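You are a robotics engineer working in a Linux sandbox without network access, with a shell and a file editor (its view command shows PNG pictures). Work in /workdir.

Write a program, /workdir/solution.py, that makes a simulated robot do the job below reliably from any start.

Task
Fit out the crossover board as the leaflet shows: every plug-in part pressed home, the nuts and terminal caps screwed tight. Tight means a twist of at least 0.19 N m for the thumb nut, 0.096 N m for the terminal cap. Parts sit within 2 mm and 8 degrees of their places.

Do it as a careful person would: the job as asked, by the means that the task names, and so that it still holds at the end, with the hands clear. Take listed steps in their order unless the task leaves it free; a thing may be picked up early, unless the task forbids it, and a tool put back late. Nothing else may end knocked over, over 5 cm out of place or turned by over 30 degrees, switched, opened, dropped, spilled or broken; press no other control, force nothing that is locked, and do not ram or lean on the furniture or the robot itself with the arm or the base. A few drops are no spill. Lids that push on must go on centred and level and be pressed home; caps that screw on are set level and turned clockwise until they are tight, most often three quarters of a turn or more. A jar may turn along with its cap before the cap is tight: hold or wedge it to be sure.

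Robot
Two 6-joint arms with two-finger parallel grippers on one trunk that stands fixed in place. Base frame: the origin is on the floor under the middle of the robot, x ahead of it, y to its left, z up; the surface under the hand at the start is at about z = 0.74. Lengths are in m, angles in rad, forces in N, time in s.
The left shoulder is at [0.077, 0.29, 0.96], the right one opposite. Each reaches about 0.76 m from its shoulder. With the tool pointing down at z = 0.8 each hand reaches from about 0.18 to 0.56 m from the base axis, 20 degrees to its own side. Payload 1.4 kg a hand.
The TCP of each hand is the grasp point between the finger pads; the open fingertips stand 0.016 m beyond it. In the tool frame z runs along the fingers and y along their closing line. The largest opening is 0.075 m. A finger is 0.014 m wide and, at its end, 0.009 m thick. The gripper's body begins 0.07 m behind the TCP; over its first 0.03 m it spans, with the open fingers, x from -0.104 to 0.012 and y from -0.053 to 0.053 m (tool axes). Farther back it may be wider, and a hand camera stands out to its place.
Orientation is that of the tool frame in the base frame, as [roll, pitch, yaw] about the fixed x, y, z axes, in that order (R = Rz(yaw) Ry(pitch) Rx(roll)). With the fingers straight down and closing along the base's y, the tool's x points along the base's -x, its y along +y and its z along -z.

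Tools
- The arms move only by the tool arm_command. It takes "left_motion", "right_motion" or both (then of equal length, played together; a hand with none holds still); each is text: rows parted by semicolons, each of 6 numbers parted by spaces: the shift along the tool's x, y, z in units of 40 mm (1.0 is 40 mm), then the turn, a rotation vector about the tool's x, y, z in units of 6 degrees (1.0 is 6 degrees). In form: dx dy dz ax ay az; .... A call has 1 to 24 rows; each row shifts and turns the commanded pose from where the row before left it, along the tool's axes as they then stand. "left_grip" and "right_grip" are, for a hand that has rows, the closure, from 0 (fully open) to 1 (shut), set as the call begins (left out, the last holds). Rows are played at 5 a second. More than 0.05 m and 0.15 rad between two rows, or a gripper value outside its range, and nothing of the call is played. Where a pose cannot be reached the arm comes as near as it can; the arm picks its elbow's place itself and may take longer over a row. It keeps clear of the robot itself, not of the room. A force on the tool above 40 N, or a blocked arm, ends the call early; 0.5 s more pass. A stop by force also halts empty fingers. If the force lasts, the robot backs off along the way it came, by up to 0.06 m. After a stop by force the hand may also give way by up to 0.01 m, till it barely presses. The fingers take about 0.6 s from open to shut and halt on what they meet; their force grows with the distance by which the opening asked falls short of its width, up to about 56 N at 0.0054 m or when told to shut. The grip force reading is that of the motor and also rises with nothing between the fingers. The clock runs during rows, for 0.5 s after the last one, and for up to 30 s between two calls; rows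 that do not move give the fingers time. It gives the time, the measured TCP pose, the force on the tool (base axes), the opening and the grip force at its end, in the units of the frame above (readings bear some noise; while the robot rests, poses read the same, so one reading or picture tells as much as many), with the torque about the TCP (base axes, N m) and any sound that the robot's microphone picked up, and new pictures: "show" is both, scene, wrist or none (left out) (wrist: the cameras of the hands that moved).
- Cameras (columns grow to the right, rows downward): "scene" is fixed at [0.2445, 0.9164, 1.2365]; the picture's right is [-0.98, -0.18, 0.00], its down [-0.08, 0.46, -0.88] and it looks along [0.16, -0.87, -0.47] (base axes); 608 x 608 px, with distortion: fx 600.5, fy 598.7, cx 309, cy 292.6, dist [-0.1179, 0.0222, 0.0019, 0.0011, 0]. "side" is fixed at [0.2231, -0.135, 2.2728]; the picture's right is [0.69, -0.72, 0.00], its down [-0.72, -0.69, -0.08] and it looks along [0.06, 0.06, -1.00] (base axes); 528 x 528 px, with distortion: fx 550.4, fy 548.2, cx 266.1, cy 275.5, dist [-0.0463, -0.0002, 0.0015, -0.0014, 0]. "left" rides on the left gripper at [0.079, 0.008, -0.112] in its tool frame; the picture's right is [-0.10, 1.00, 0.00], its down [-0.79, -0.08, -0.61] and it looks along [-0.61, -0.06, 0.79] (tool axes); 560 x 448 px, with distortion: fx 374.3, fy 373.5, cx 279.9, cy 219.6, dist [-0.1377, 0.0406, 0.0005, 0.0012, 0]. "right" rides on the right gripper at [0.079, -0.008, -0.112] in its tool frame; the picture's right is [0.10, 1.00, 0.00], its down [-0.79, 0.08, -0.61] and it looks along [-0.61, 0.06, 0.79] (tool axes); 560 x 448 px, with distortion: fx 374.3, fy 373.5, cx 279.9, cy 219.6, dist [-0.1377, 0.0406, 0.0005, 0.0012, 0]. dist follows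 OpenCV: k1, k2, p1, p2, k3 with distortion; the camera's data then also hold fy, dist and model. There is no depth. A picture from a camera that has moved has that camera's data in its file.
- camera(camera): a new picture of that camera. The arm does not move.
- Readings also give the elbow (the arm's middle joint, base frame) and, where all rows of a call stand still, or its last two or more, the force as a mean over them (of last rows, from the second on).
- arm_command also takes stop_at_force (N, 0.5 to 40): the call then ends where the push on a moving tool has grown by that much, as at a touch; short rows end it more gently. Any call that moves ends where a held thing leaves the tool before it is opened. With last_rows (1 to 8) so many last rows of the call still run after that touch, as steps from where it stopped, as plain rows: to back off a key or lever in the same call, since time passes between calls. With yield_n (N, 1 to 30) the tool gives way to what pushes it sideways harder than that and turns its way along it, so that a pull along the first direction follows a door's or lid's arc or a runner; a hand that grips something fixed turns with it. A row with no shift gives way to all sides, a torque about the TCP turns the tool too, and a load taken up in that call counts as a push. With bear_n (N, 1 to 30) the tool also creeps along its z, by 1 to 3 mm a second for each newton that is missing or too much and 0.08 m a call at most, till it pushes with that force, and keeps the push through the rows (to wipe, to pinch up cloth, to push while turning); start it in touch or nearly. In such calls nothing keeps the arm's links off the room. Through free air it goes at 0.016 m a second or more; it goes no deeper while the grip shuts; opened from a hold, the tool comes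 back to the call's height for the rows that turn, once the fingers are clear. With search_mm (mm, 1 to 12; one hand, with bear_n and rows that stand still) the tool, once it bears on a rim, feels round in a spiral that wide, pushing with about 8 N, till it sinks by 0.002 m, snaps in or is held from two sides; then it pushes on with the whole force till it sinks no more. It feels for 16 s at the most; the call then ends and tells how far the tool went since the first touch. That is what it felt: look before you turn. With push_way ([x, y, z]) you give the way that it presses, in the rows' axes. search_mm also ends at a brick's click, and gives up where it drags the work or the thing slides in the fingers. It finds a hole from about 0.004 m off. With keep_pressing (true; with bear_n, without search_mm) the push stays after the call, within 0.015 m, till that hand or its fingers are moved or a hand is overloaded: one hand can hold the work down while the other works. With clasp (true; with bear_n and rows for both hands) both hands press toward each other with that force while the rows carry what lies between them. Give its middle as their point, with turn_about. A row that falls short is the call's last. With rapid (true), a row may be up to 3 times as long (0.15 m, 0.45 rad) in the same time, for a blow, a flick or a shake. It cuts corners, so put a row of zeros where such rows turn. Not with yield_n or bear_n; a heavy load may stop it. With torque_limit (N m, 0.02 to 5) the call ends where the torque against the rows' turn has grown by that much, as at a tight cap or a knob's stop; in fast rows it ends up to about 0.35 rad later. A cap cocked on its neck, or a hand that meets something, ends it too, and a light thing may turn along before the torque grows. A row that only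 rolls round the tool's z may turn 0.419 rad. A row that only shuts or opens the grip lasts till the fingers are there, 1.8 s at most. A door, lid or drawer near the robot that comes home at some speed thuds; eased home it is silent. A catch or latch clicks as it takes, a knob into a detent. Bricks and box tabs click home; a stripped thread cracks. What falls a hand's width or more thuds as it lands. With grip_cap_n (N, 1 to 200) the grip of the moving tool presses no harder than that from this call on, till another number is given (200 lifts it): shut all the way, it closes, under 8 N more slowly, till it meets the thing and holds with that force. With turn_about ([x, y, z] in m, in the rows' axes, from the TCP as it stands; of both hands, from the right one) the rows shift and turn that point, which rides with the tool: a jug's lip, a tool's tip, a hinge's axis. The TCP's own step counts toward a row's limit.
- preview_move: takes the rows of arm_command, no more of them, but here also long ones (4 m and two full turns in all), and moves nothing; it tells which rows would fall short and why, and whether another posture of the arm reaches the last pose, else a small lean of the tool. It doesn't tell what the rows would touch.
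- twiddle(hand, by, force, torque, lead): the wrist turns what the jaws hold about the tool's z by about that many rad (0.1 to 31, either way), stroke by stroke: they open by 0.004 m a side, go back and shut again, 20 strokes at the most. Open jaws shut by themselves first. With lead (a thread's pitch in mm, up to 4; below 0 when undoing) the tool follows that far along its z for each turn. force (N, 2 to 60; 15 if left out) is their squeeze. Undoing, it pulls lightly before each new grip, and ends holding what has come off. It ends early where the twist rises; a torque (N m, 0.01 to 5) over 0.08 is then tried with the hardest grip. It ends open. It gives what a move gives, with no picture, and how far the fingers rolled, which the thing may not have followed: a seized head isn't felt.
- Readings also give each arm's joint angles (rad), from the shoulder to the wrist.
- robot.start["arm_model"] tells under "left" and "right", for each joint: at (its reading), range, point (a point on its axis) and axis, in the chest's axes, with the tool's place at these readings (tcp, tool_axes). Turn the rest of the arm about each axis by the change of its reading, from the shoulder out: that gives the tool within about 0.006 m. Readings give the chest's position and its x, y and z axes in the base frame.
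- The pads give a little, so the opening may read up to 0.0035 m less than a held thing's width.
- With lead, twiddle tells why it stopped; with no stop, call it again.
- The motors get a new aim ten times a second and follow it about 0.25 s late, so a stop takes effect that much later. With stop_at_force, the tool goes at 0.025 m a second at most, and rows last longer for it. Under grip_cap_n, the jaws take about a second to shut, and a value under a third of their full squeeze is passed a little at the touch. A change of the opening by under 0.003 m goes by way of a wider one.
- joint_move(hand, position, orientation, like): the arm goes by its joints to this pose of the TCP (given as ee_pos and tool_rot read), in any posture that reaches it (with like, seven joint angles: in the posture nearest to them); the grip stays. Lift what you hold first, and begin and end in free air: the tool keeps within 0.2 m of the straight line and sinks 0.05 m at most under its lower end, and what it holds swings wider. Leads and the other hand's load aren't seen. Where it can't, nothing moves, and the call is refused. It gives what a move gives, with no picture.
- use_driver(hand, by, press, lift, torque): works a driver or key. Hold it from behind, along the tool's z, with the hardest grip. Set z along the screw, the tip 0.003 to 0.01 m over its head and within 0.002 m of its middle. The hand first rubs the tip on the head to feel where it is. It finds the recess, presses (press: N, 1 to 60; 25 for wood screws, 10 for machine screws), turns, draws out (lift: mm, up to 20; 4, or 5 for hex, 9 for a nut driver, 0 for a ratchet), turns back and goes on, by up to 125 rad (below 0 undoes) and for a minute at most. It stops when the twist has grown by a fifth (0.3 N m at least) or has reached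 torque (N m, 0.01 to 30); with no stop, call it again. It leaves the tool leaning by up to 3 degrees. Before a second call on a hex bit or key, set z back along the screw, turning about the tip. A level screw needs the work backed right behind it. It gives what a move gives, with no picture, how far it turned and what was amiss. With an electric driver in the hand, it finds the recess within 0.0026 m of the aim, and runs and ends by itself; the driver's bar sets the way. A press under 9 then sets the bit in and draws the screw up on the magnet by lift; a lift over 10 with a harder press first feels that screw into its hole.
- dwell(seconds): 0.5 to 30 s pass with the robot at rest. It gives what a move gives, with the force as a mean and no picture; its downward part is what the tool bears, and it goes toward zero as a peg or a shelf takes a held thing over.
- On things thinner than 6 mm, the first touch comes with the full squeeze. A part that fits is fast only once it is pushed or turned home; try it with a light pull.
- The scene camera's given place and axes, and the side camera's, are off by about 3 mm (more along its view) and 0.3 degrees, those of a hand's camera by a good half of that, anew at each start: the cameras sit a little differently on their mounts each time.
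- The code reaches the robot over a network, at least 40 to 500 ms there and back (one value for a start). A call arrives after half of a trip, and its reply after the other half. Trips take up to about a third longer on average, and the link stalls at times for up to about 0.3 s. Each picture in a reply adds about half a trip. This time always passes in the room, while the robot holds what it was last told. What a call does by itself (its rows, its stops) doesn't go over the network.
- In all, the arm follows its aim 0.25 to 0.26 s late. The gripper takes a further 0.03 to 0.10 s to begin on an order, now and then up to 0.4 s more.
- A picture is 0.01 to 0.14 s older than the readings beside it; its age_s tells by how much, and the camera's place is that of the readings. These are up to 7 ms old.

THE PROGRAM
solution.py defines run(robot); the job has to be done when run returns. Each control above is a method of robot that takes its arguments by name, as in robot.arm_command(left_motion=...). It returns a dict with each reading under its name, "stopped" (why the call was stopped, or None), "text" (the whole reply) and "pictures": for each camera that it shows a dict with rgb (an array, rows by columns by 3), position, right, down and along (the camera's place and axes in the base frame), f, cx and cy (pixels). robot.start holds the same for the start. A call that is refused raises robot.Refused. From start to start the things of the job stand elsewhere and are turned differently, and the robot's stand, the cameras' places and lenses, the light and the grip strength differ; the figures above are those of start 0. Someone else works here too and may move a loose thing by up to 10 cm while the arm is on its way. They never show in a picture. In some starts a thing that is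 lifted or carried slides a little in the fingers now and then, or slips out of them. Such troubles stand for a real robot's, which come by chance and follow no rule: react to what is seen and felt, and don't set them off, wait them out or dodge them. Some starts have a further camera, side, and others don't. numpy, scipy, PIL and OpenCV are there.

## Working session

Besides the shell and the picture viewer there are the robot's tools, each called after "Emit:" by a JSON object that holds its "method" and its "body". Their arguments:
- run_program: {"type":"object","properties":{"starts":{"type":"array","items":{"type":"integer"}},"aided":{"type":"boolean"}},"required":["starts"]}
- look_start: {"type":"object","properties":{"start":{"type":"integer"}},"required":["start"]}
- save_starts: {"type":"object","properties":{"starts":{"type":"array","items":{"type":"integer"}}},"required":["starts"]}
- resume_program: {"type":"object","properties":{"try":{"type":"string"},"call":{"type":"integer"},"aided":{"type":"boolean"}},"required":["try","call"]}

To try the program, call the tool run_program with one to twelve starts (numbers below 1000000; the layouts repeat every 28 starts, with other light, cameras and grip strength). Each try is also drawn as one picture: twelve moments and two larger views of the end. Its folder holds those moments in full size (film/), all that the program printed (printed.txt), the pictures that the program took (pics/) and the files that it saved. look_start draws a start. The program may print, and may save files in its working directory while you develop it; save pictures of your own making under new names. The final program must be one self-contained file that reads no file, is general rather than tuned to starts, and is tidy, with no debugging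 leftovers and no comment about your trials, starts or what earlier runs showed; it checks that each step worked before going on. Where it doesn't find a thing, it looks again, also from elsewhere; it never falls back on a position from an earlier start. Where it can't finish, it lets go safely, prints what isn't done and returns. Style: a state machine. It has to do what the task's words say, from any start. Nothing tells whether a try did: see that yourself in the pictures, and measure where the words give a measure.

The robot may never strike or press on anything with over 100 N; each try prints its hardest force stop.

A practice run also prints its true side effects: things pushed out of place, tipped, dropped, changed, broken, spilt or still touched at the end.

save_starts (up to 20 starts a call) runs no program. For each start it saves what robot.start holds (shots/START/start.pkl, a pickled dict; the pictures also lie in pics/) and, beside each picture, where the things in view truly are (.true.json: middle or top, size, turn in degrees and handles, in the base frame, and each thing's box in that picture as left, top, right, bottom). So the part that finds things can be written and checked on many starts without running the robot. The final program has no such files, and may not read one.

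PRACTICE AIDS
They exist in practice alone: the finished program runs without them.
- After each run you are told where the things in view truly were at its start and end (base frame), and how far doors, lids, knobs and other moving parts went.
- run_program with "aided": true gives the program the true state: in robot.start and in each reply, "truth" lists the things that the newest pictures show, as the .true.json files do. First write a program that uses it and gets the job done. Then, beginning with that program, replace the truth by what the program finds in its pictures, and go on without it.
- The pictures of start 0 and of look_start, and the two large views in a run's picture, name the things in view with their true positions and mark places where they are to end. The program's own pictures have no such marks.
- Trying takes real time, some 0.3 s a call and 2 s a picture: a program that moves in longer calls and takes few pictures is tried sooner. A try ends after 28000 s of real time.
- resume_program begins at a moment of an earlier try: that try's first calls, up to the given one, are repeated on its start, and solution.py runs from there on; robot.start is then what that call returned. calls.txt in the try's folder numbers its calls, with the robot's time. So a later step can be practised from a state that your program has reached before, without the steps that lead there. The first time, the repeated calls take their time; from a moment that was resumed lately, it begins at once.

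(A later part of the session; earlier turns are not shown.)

```bash
cd /workdir; ls runs; grep -l twist runs/*/log.txt; f=$(grep -l twist runs/*/log.txt | tail -1); grep -v back $f | cut -c1-210 | tail -95
```

```text
002_start1
004_start0
005_start0
005_start1
005_start3
005_start9
006_start0
007_start0
007_start2
007_start7
008_start0
009_start0
009_start7
010_start25
011_start0
012_start14
013_start14
014_start14
015_start0
015_start13
016_start1
016_start10
016_start17
016_start20
016_start24
016_start27
016_start4
016_start51
runs/013_start14/log.txt
runs/014_start14/log.txt
inhand 0.7521269141488331 [-0.14 -0.09 -0.04  0.03 -1.6  -0.01] trim [-0.06 -0.23 -0.18  0.06  0.01  0.01]
  #28 t59 peck (0, 0) [ 0.12  2.83 27.1   0.28 -0.49  0.1 ] F [ 0.1 -0.1  3.1] T [-0.07  0.01  0.04] lag [ -2.  14.  17. -12.   4.  -2.] op 31.8 59.8 
  #29 t62 peck (0, 0) [ 0.05 -0.64 19.36 -0.11 -0.37  0.07] F [-1.3 -0.7 -0.1] T [ 0.02  0.02 -0.01] lag [-1.  1.  8.  3.  3. -1.] op 31.8 60.2 
  #30 t65 down [-0.18  0.68  0.33 -0.16 -0.09  0.04] F [-0.6 -0.7  3.4] T [-0.05 -0.1   0.04] lag [ -0.   9.  14. -13.   7.  -1.] op 31.8 59.7 
([0.406, -0.035, 0.765], 127.0, 0, [0.756, 0.774])
thumb nut inspect 0.7564577939179218 [  44.9  -261.84   -8.77]
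pick (np.float64(0.7311913499481403), np.float64(0.8025469423602242)) [-0.2  -0.37  0.08 -2.86  0.94  0.08]
span 200.0 230
inhand 0.7811912301643105 [ 0.15  0.09  0.04 -0.2   0.02 -0.  ] trim [-0.71  0.35 -0.22 -0.02  0.02  0.02]
  #45 t92 peck (0, 0) [-0.12  0.54  5.23  0.14 -0.11 -0.23] F [-1.  -0.   2.4] T [-0.33  0.07 -0.04] lag [ 0. 12.  4.  2. -3. -4.] op 24.0 59.8 
  #46 t95 peck (0, 0) [-0.09  0.53  5.23  0.15 -0.1  -0.11] F [-0.2  0.2  2.9] T [-0.04  0.02  0.  ] lag [ 1. 12.  4.  2. -3. -0.] op 24.0 60.6 
  #48 t106 stroke 0 [ -0.26  -1.21   4.25   0.07   0.48 159.97] F [-3.2 -1.2  1.6] T [ 0.06 -0.04 -0.02] lag [-0.  2.  9. -0.  6.  3.] op 24.4 12.1 
     ([0.405, -0.035, 0.786], -126.0, 0, [0.779, 0.792])
  #49 t108 pull [  0.34  -0.64   5.62  -0.07   0.37 160.07] F [-0.7 -0.3 -4.2] T [0.04 0.   0.02] lag [ -1. -18. -10.  -1. -11.   1.] op 24.4 12.2 
  #52 t123 stroke 1 [  0.22  -0.37   3.55   0.14   0.45 159.97] F [ 1.7  1.1 -1.2] T [-0.02  0.02  0.08] lag [-3. -9.  4.  0. -1.  1.] op 25.2 13.6 
  #54 t137 stroke 2 [  0.26  -0.22   4.89  -0.31   0.2  160.2 ] F [ 0.7 -0.2 -1.1] T [ 0.08 -0.12  0.03] lag [-1. -3.  1.  1.  4.  7.] op 25.4 13.0 
  #56 t150 stroke 3 [ -0.02  -0.38   2.49  -0.23  -0.02 160.31] F [-3.  -2.2  0.6] T [ 0.04 -0.03  0.06] lag [ 1. -9.  2.  3.  6. 10.] op 24.6 15.5 
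  #58 t163 stroke 4 [  0.62  -0.06   2.87  -0.11  -0.24 159.79] F [ 1.2  0.7 -1. ] T [0.03 0.05 0.08] lag [ -0. -10.   7.  -4.   8.   0.] op 25.4 12.9 
     ([0.405, -0.035, 0.784], 155.0, 0, [0.777, 0.79])
  #60 t176 stroke 5 [  0.86   0.2    2.17  -0.16  -0.22 160.19] F [ 2.4  0.8 -0.1] T [ 0.09 -0.01  0.08] lag [ -1. -11.   7.  -2.   8.   6.] op 25.1 13.9 
  #62 t188 stroke 6 [  0.47  -0.28   1.17  -0.02  -0.46 159.9 ] F [0.6 0.8 0.5] T [0.   0.02 0.05] lag [  1. -14.  11.  -6.   9.   4.] op 24.4 14.1 
  #64 t201 stroke 7 [  0.76   0.22   1.76  -0.06  -0.54 159.96] F [ 0.3  0.1 -0.7] T [ 0.04 -0.05  0.04] lag [  0. -12.  12.  -9.  10.   4.] op 25.3 12.2 
  #66 t213 stroke 8 [  0.51  -0.07   0.37  -0.01  -0.48 160.19] F [1.3 2.2 0.2] T [ 0.   -0.05  0.03] lag [  1. -14.  12.  -6.  10.   8.] op 24.8 12.9 
     ([0.405, -0.035, 0.782], 83.0, 0, [0.775, 0.788])
  #68 t227 stroke 9 [  0.82   0.04   0.14  -0.11  -0.7  160.18] F [ 1.2  0.3 -0.2] T [ 0.05 -0.12  0.03] lag [  1. -15.  13.  -8.  13.   9.] op 25.1 12.5 
  #70 t240 stroke 10 [  0.38   0.09   1.07  -0.14  -0.43 160.47] F [-0.3  0.7 -0.7] T [ 0.07 -0.12  0.05] lag [  1. -10.  10.  -8.  10.  13.] op 24.6 11.6 
  #72 t248 stroke 11 [ 0.77 -0.48  0.1  -0.04  0.18 -5.  ] F [-1.4 -1.5  0.6] T [ 0.11 -0.05 -0.09] lag [-4. 10. -8.  6.  7.  7.] op 25.5 10.2 stopped in row 7 (right hand): the torque grew by the amount asked;
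right joints allow a turn about the tool's z of: [4.014, -0.175] | stopped in row 7 (right hand): the torque grew by the amount asked; the commanded pose is now the measured one
  #73 t250 hard [ 0.5  -0.65 -0.    0.02  0.17 -4.94] F [0.6 0.1 0.4] T [ 0.06 -0.03 -0.05] lag [ 1.  0. -1. -0.  1.  2.] op 24.6 55.7 
  #74 t251 twist 0.1 [-0.12 -1.02  0.01  0.02  0.17 -4.94] F [-0.2  0.2  0.8] T [ 0.06 -0.05 -0.01] lag [ 0.  1. -2.  1. -0. 12.] op 24.6 55.5 
     ([0.405, -0.035, 0.78], 56.0, 0, [0.774, 0.787]) []
  #75 t253 twist 0.15 [-0.47 -1.62 -0.08  0.04  0.22 -5.05] F [1.8 1.3 1.4] T [-0.05  0.02 -0.04] lag [-0. -1.  2. -1. -0. 15.] op 24.6 55.6 
     ([0.405, -0.035, 0.78], 56.0, 0, [0.774, 0.787]) []
  #76 t254 twist 0.2 [-0.78 -2.01 -0.   -0.06  0.13 -5.23] F [3.  2.5 0.4] T [-0.25  0.24  0.  ] lag [-2.  2. -3.  4. -1. 18.] op 24.6 55.4 
     ([0.405, -0.035, 0.78], 56.0, 0, [0.774, 0.787]) []
  #77 t256 twist 0.25 [-0.64 -1.77 -0.   -0.06  0.12 -5.35] F [ 1.8  1.5 -0.6] T [-0.21  0.17  0.07] lag [-4.  0.  0.  1. -0. 22.] op 24.6 55.5 
     ([0.405, -0.035, 0.78], 56.0, 0, [0.774, 0.787]) []
  #78 t258 twist 0.3 [-0.88 -2.04  0.   -0.06  0.12 -5.34] F [2.3 1.9 0.2] T [-0.23  0.19  0.03] lag [-3.  0. -0.  0. -0. 31.] op 24.6 55.6 
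     ([0.405, -0.035, 0.78], 56.0, 0, [0.774, 0.787]) []
  #79 t259 twist 0.4 [-1.26 -2.13 -0.2   0.03  0.07 -5.92] F [-1.  -0.3  0.3] T [-0.26  0.2   0.1 ] lag [-4. -0. -0.  1.  1. 31.] op 24.6 55.9 
     ([0.405, -0.035, 0.78], 55.0, 0, [0.774, 0.787]) []
  #80 t261 twist 0.5 [-1.1  -2.22 -0.08 -0.01  0.03 -6.67] F [ 1.6  2.9 -0.2] T [-0.42  0.26  0.05] lag [-7. -1.  2.  1. -1. 37.] op 24.6 55.7 
     ([0.405, -0.035, 0.78], 54.0, 0, [0.774, 0.787]) []
  #81 t263 twist 0.6 [-1.21 -2.15 -0.09  0.   -0.16 -8.18] F [1.4 2.7 0.2] T [-0.38  0.18  0.07] lag [-7.  1. -1.  5.  2. 34.] op 24.6 55.5 
     ([0.405, -0.035, 0.78], 53.0, 0, [0.774, 0.787]) []
  #82 t264 twist 0.8 [ -1.36  -2.21  -0.09  -0.03  -0.4  -10.49] F [ 0.4  2.3 -0. ] T [-0.4   0.25  0.09] lag [-10.  -0.   1.   7.   1.  40.] op 24.6 55.3 
     ([0.405, -0.035, 0.78], 51.0, 0, [0.774, 0.787]) []
  #83 t266 twist 1.0 [ -2.23  -2.27   0.12  -0.05  -0.66 -14.18] F [-1.2  0.9  0.4] T [-0.28  0.11  0.15] lag [-11.   0.   1.   8.   2.  37.] op 24.6 54.7 
     ([0.405, -0.035, 0.78], 47.0, 0, [0.774, 0.787]) []
  #84 t268 twist 1.3 [ -2.54  -2.25   0.16   0.2   -1.33 -19.22] F [-0.7  1.8  0.1] T [-0.43  0.25  0.18] lag [-13.   0.   1.  14.  10.  45.] op 24.6 55.7 
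     ([0.405, -0.035, 0.78], 42.0, 0, [0.774, 0.787]) []
  #85 t269 eased [ -1.71  -2.36   0.13   0.21  -1.44 -19.14] F [0.3 1.1 0.6] T [-0.34  0.28 -0.07] lag [-2. -1.  2.  1.  1.  2.] op 24.6 55.5 
([0.405, -0.035, 0.78], 42.0, 0, [0.774, 0.787])
black terminal cap inspect 0.7912892800550901 [ 163.06 -177.64   -6.89]
pick (np.float64(0.7250776576874927), np.float64(0.8029788556993508)) [-0.13  0.31  0.51  0.13 -0.13  0.11]
span 200.0 235
inhand 0.8031314131697577 [-0.02  0.    0.06  0.09  0.19 -0.  ] trim [-0.51  0.05 -0.05  0.02 -0.02 -0.09]
  #100 t294 peck (5, 0) [ 5.48 -1.83  8.47  0.31 -0.56  0.21] F [0.5 1.  3.3] T [-0.03  0.08  0.01] lag [ 0. 19.  6.  0. -2.  2.] op 19.8 60.1 
  #101 t297 peck (0, 4) [ 3.74  0.15  8.18  0.2  -0.73  0.06] F [0.7 0.3 4.4] T [-0.01  0.02  0.02] lag [ 5. 19.  4.  5. -4.  7.] op 19.8 60.4 
  #102 t301 peck (-3, 0) [-1.67  1.09  7.13  0.08 -0.77 -0.06] F [0.9 0.8 1.1] T [-0.04  0.   -0.01] lag [ 3. 16.  2. 11. -6.  4.] op 19.8 60.2 
  #103 t304 peck (0, -2) [-1.28  0.93  5.48  0.4  -0.78  0.31] F [0.7 0.7 0.4] T [0.   0.03 0.03] lag [ 1. 15. -3. 17.  0.  5.] op 19.8 60.0 
  #104 t307 peck (0, 0) [-1.15  1.14  5.    0.42 -0.43  0.27] F [-0.2 -0.6  0.8] T [-0.02  0.    0.  ] lag [ 2. 13. -1. 11. -0.  7.] op 19.8 60.1 
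  #106 t318 stroke 0 [ -0.03  -0.87   1.85   0.09   0.26 160.39] F [ 0.3  1.3 -2.3] T [ 0.13 -0.14  0.03] lag [-0. -8. 10.  2.  1. 14.] op 20.5 12.9 
  #107 t320 pull [  0.19  -0.39   2.3    0.11   0.03 160.43] F [-2.  -0.6 -5.1] T [ 0.07 -0.06 -0.03] lag [ -0. -16.  -8.   2. -14.   1.] op 20.4 12.7 
  #110 t334 stroke 1 [  0.18   0.94   5.21  -0.26  -0.46 160.25] F [-0.2  0.8  0.2] T [ 0.11 -0.01  0.01] lag [-0. -4.  3. -2.  2.  8.] op 20.1 10.7 
  #112 t348 stroke 2 [  0.2   -0.39   4.5   -0.31   0.24 160.37] F [ 2.1  0.6 -0.6] T [-0.07  0.13  0.02] lag [-1. -4.  3. -0. -7.  9.] op 20.0 12.0 
  #114 t363 stroke 3 [  0.13   0.26   4.65  -0.41  -0.17 160.65] F [1.2 0.8 0.1] T [0.01 0.   0.03] lag [-0. -3.  3. -1. -1. 15.] op 20.5 13.0 
  #116 t376 stroke 4 [  0.28   0.09   3.62  -0.34   0.4  160.26] F [ 2.2 -0.2  0.4] T [-0.07  0.12  0.04] lag [-3. -3.  2.  1. -9.  5.] op 20.0 13.8 
  #118 t386 stroke 5 [  0.17   0.24   3.03  -0.11   0.04 -73.93] F [0.8 1.7 1.9] T [-0.02 -0.07 -0.15] lag [ -4. -10.   8.  -6.  -7.   7.] op 20.3 13.5 stopped in row 11 (right hand): the torque grew by the amo
right joints allow a turn about the tool's z of: [2.793, -1.396] | stopped in row 11 (right hand): the torque grew by the amount asked; the commanded pose is now the measured one
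  #119 t388 hard [  0.16   0.78   2.93  -0.08   0.16 -73.76] F [-0.1  0.6  0.5] T [ 0.07 -0.06 -0.03] lag [-1. -1.  1. -1.  2.  2.] op 19.6 59.3 
  #120 t390 twist 0.1 [ -0.06   0.15   2.93  -0.08   0.16 -73.87] F [-0.6 -0.   0.3] T [ 0.05 -0.09  0.04] lag [ 1.  0. -0.  0. -0. 10.] op 19.6 59.9 
      []
  #121 t391 twist 0.15 [ -0.06   0.16   2.94  -0.08   0.17 -73.64] F [-0.   0.4  0.4] T [ 0.03 -0.1   0.12] lag [-2.  0. -0.  0. -0. 19.] op 19.6 59.5 
      []
  #122 t393 twist 0.2 [ -0.13  -0.06   2.94  -0.08   0.16 -73.76] F [0.2 0.3 0.6] T [-0.02 -0.06  0.1 ] lag [-2.  0. -0.  0. -0. 19.] op 19.6 59.3 
      []
  #123 t394 twist 0.25 [ -0.06   0.01   2.93  -0.08   0.16 -73.87] F [1.1 1.1 0.1] T [-0.02 -0.03  0.08] lag [-3. -0.  1.  0. -0. 23.] op 19.6 59.5 
      []
  #124 t396 twist 0.3 [ -0.13  -0.06   2.94  -0.08   0.16 -73.87] F [0.6 0.6 0.1] T [-0.06 -0.03  0.13] lag [-4.  0. -0.  0. -0. 30.] op 19.6 59.0 
      []
  #125 t398 twist 0.4 [ -0.12  -0.24   2.84  -0.12   0.02 -74.28] F [0.8 0.4 0.2] T [-0.05 -0.01  0.15] lag [-5.  0. -1.  3. -2. 33.] op 19.6 59.7 
      []
  #126 t399 twist 0.5 [ -0.12  -0.23   2.92  -0.15  -0.15 -75.37] F [0.7 0.6 0.2] T [-0.01  0.07  0.18] lag [-5.  0.  0.  2. -2. 32.] op 19.6 59.8 
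      []
  #127 t401 twist 0.6 [ -0.12  -0.23   2.69  -0.15  -0.28 -76.75] F [1.9 2.1 0.5] T [-0.01  0.05  0.13] lag [-6. -1.  1.  2. -1. 38.] op 19.6 59.1 
      []
  #128 t402 twist 0.8 [ -0.34  -0.14   2.71   0.14  -0.46 -79.27] F [0.6 0.5 1. ] T [-0.01  0.08  0.17] lag [-5.  2. -1.  5.  2. 41.] op 19.6 59.8 
      []
  #129 t404 twist 1.0 [ -0.43  -0.09   2.7    0.37  -0.71 -83.16] F [0.9 0.1 0.9] T [0.05 0.13 0.19] lag [-6.  0.  1.  5.  1. 39.] op 19.6 59.3 
      []
  #130 t406 twist 1.3 [ -0.52  -0.32   2.7    0.63  -1.03 -86.55] F [1.  0.8 0.4] T [0.01 0.15 0.58] lag [-10.   2.  -2.   8.   2.  78.] op 19.7 59.9 
      []
  #131 t407 eased [ -0.27  -0.33   2.61   0.71  -1.12 -86.32] F [-0.4  0.3  1.2] T [-0.04 -0.02 -0.05] lag [-2.  1. -2.  3.  0.  5.] op 19.7 59.5 
None
```

```bash
cd /workdir; f=$(grep -l "press 22" runs/*/log.txt); echo $f; for g in $f; do grep -E "peck|press (5|8|12|16|22|-4)|hand|inhand|snap|opened" $g | cut -c1-150 | sed 's/T \[[^]]*\]//; s/lag.*op/op/' | head -70; done
```

```text
runs/012_start14/log.txt
hand 0.7668538493174454 [-2.15 -0.21 -0.44  0.   -0.   -0.  ] 0.7498495681154632 [-0.16  0.77 -0.41  0.8   0.42 -0.09]
inhand 0.7715457153990103 [ 0.2  -0.47  0.82  0.44 -0.17  0.22] trim [-0.03  0.15 -0.24 -0.01  0.06 -0.01]
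  #38 t78 peck (3, 0) [ 2.41  2.38  7.42  0.49 -0.29 -0.03] F [-0.6 -0.7  1.9]  op 10.6 59.8 
  #39 t81 peck (0, 2.5) [ 0.94  3.26  7.4   0.22 -0.19 -0.01] F [-0.7 -2.   2.8]  op 10.6 59.8 
  #40 t84 peck (-2, 0) [-0.32 -0.05  7.17  0.22 -0.19 -0.07] F [ 0.6 -0.2  1.4]  op 10.6 59.9 
  #41 t87 peck (0, -1.5) [ 0.1  -0.26  7.19  0.22 -0.3  -0.05] F [0.1 0.6 1.9]  op 10.6 59.5 
  #42 t90 peck (1, 0) [ 0.27  1.04  6.63  0.22 -0.02 -0.08] F [-2.3 -2.6  1.9]  op 10.6 60.2 
  #43 t93 peck (0, 0) [ 0.38  0.89  6.32  0.33 -0.01 -0.02] F [0.4 1.2 2.2]  op 10.6 59.6 
  #44 t96 peck (0, 0) [ 0.27  1.1   6.82  0.33 -0.02 -0.07] F [-0.8 -1.1  1.8]  op 10.6 59.5 
  #45 t97 press 5 [0.21 1.26 6.1  0.38 0.1  0.04] F [-1.  -1.6  3.6]  op 10.6 59.5 
  #46 t99 press 8 [-0.06  0.97  5.3   0.39  0.1   0.01] F [0.3 0.  6.7]  op 10.6 60.0 
  #47 t100 press 12 [-0.47  0.55 -1.39 -0.01  0.28  0.08] F [-0.7 -2.2  7.9]  op 10.6 60.0 
     [' heard: snap'] 
  #48 t102 press 16 [-1.47  1.04 -2.51 -0.01  0.39  0.2 ] F [-0.6 -1.4 14.8]  op 10.6 60.0 
  #49 t104 press 22 [-1.79  1.12 -3.42 -0.13  0.51  0.19] F [-1.  -2.  20.7]  op 10.6 59.7 
  #51 t107 press -4 [-0.09 -0.1   0.28 -0.4   0.25  0.13] F [ 0.1 -0.  -4.7]  op 10.6 60.2 
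  #53 t110 opened [-0.81  0.31  0.32 -0.38  0.34  0.09] F [-1.1 -1.6 -0.7]  op 20.7 0.1 
hand 0.6916626282390476 [-1.79  1.06  0.8   0.   -0.    0.01] 0.765214091771166 [ 0.11  2.56  0.75  1.81 -0.72  0.23]
inhand 0.7396930731039527 [ 0.05 -0.34  0.4  -0.17  0.14  0.03] trim [-0.3   0.43 -0.02  0.03  0.05 -0.16]
  #77 t158 peck (3, 0) [ 3.82  4.12  6.    0.67 -0.31  0.18] F [0.2 0.8 1.5]  op 8.3 60.4 
  #78 t161 peck (0, 2.5) [ 2.78  6.29  5.68  0.74 -0.62  0.03] F [0.6 0.2 2.4]  op 8.3 60.0 
  #79 t164 peck (-2, 0) [ 0.17  2.79  6.51  0.76 -0.34 -0.03] F [0.4 1.  2.1]  op 8.3 60.0 
  #80 t167 peck (0, -1.5) [ 1.37  2.63  5.34  0.74 -0.55  0.16] F [ 0.  -0.1  1.1]  op 8.3 60.2 
  #81 t170 peck (1, 0) [ 1.98  4.48  5.68  0.85 -0.32  0.21] F [-1.4 -1.1  1.6]  op 8.3 60.4 
  #82 t173 peck (0, 0) [ 1.17  3.04  5.51  0.46 -0.21  0.18] F [-0.6 -1.2  1.1]  op 8.3 59.6 
  #83 t176 peck (0, 0) [ 0.13  2.75  5.5   0.58 -0.1   0.15] F [-0.6 -0.5  1.8]  op 8.3 59.8 
  #84 t177 press 5 [-0.09  3.28  4.57  0.53  0.07  0.12] F [1.8 1.3 4.2]  op 8.3 60.0 
  #85 t179 press 8 [-0.35  3.04  3.76  0.58  0.19  0.2 ] F [-1.  -1.7  6.7]  op 8.3 59.4 
  #86 t181 press 12 [-0.81  2.87  0.27  0.3   0.19  0.31] F [ 0.5 -0.4  8.8]  op 8.3 60.0 
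  #87 t182 press 16 [-1.04  2.62 -3.54  0.18  0.31  0.39] F [ 0.6 -1.1 13.4]  op 8.3 60.1 
     [' heard: snap'] 
  #88 t184 press 22 [-1.13  2.52 -4.44  0.18  0.31  0.39] F [ 0.1 -0.5 20.5]  op 8.3 59.8 
  #90 t187 press -4 [-0.18  1.89 -1.2  -0.21 -0.21  0.43] F [ 0.7 -0.4 -4.5]  op 8.3 59.7 
  #92 t190 opened [ 0.08  2.05 -1.55 -0.16 -0.21  0.43] F [-0.4 -0.6  0.1]  op 18.5 0.2 
hand 0.3609307151771206 [-0.05  2.17 -0.73  0.01 -0.   -0.  ] 0.7778236757925924 [ 0.19 -0.14 -0.95 -0.62 -1.11 -0.09]
inhand 0.7741112698827814 [-0.8  -0.09  1.14 -0.38  0.34  0.  ] trim [-0.37  0.1  -0.17  0.03  0.03  0.08]
  #119 t239 peck (3, 0) [ 2.48  3.01  6.44  0.06 -0.48  0.3 ] F [1.3 1.2 2.1]  op 20.3 60.3 
  #120 t242 peck (0, 2.5) [ 2.18  4.01  6.41  0.07 -0.51 -0.03] F [-0.6 -0.4  2.3]  op 20.3 59.8 
  #121 t244 peck (-2, 0) [-0.87  1.1   6.58 -0.09 -0.34  0.04] F [-1.4 -1.1  1.7]  op 20.3 60.1 
  #122 t248 peck (0, -1.5) [-0.18  1.27  6.57  0.02 -0.45  0.06] F [-0.9 -0.7  1.5]  op 20.3 60.0 
  #123 t250 peck (1, 0) [ 1.02  2.28  6.55 -0.1  -0.33  0.12] F [-1.  -1.1  2. ]  op 20.3 60.0 
  #124 t254 peck (0, 0) [ 0.58  2.33  6.64  0.13 -0.44  0.11] F [-0.3 -0.2  1.6]  op 20.3 59.9 
  #125 t256 peck (0, 0) [ 0.73  2.24  6.65  0.02 -0.45  0.1 ] F [0.5 0.3 1.8]  op 20.3 60.5 
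  #126 t258 press 5 [ 0.74  2.49  5.97 -0.21 -0.51  0.15] F [-1.  -1.8  4.3]  op 20.3 59.2 
  #127 t260 press 8 [ 0.9   2.29  5.41 -0.49 -0.63  0.17] F [-1.1 -1.8  7. ]  op 20.3 59.8 
  #128 t261 press 12 [ 0.87  2.35  4.67 -0.89 -0.75  0.18] F [ 0.4 -0.4 11.9]  op 20.3 60.3 
  #129 t263 press 16 [ 0.76  2.15  4.11 -1.17 -0.93  0.2 ] F [ 0.8 -0.  15.6]  op 20.3 59.4 
  #130 t264 press 22 [ 0.61  1.93  2.86 -1.51 -0.99  0.21] F [-0.1 -1.1 21. ]  op 20.3 59.8 
  #132 t268 press -4 [ 0.99  7.91 12.91 -0.49 -1.15  0.4 ] F [ 0.9  0.9 -1.1]  op 20.3 59.7 
  #134 t271 opened [ 1.19 10.52 14.81 -0.42 -1.28  0.4 ] F [-1.4 -1.5  0.2]  op 30.2 0.1 
```

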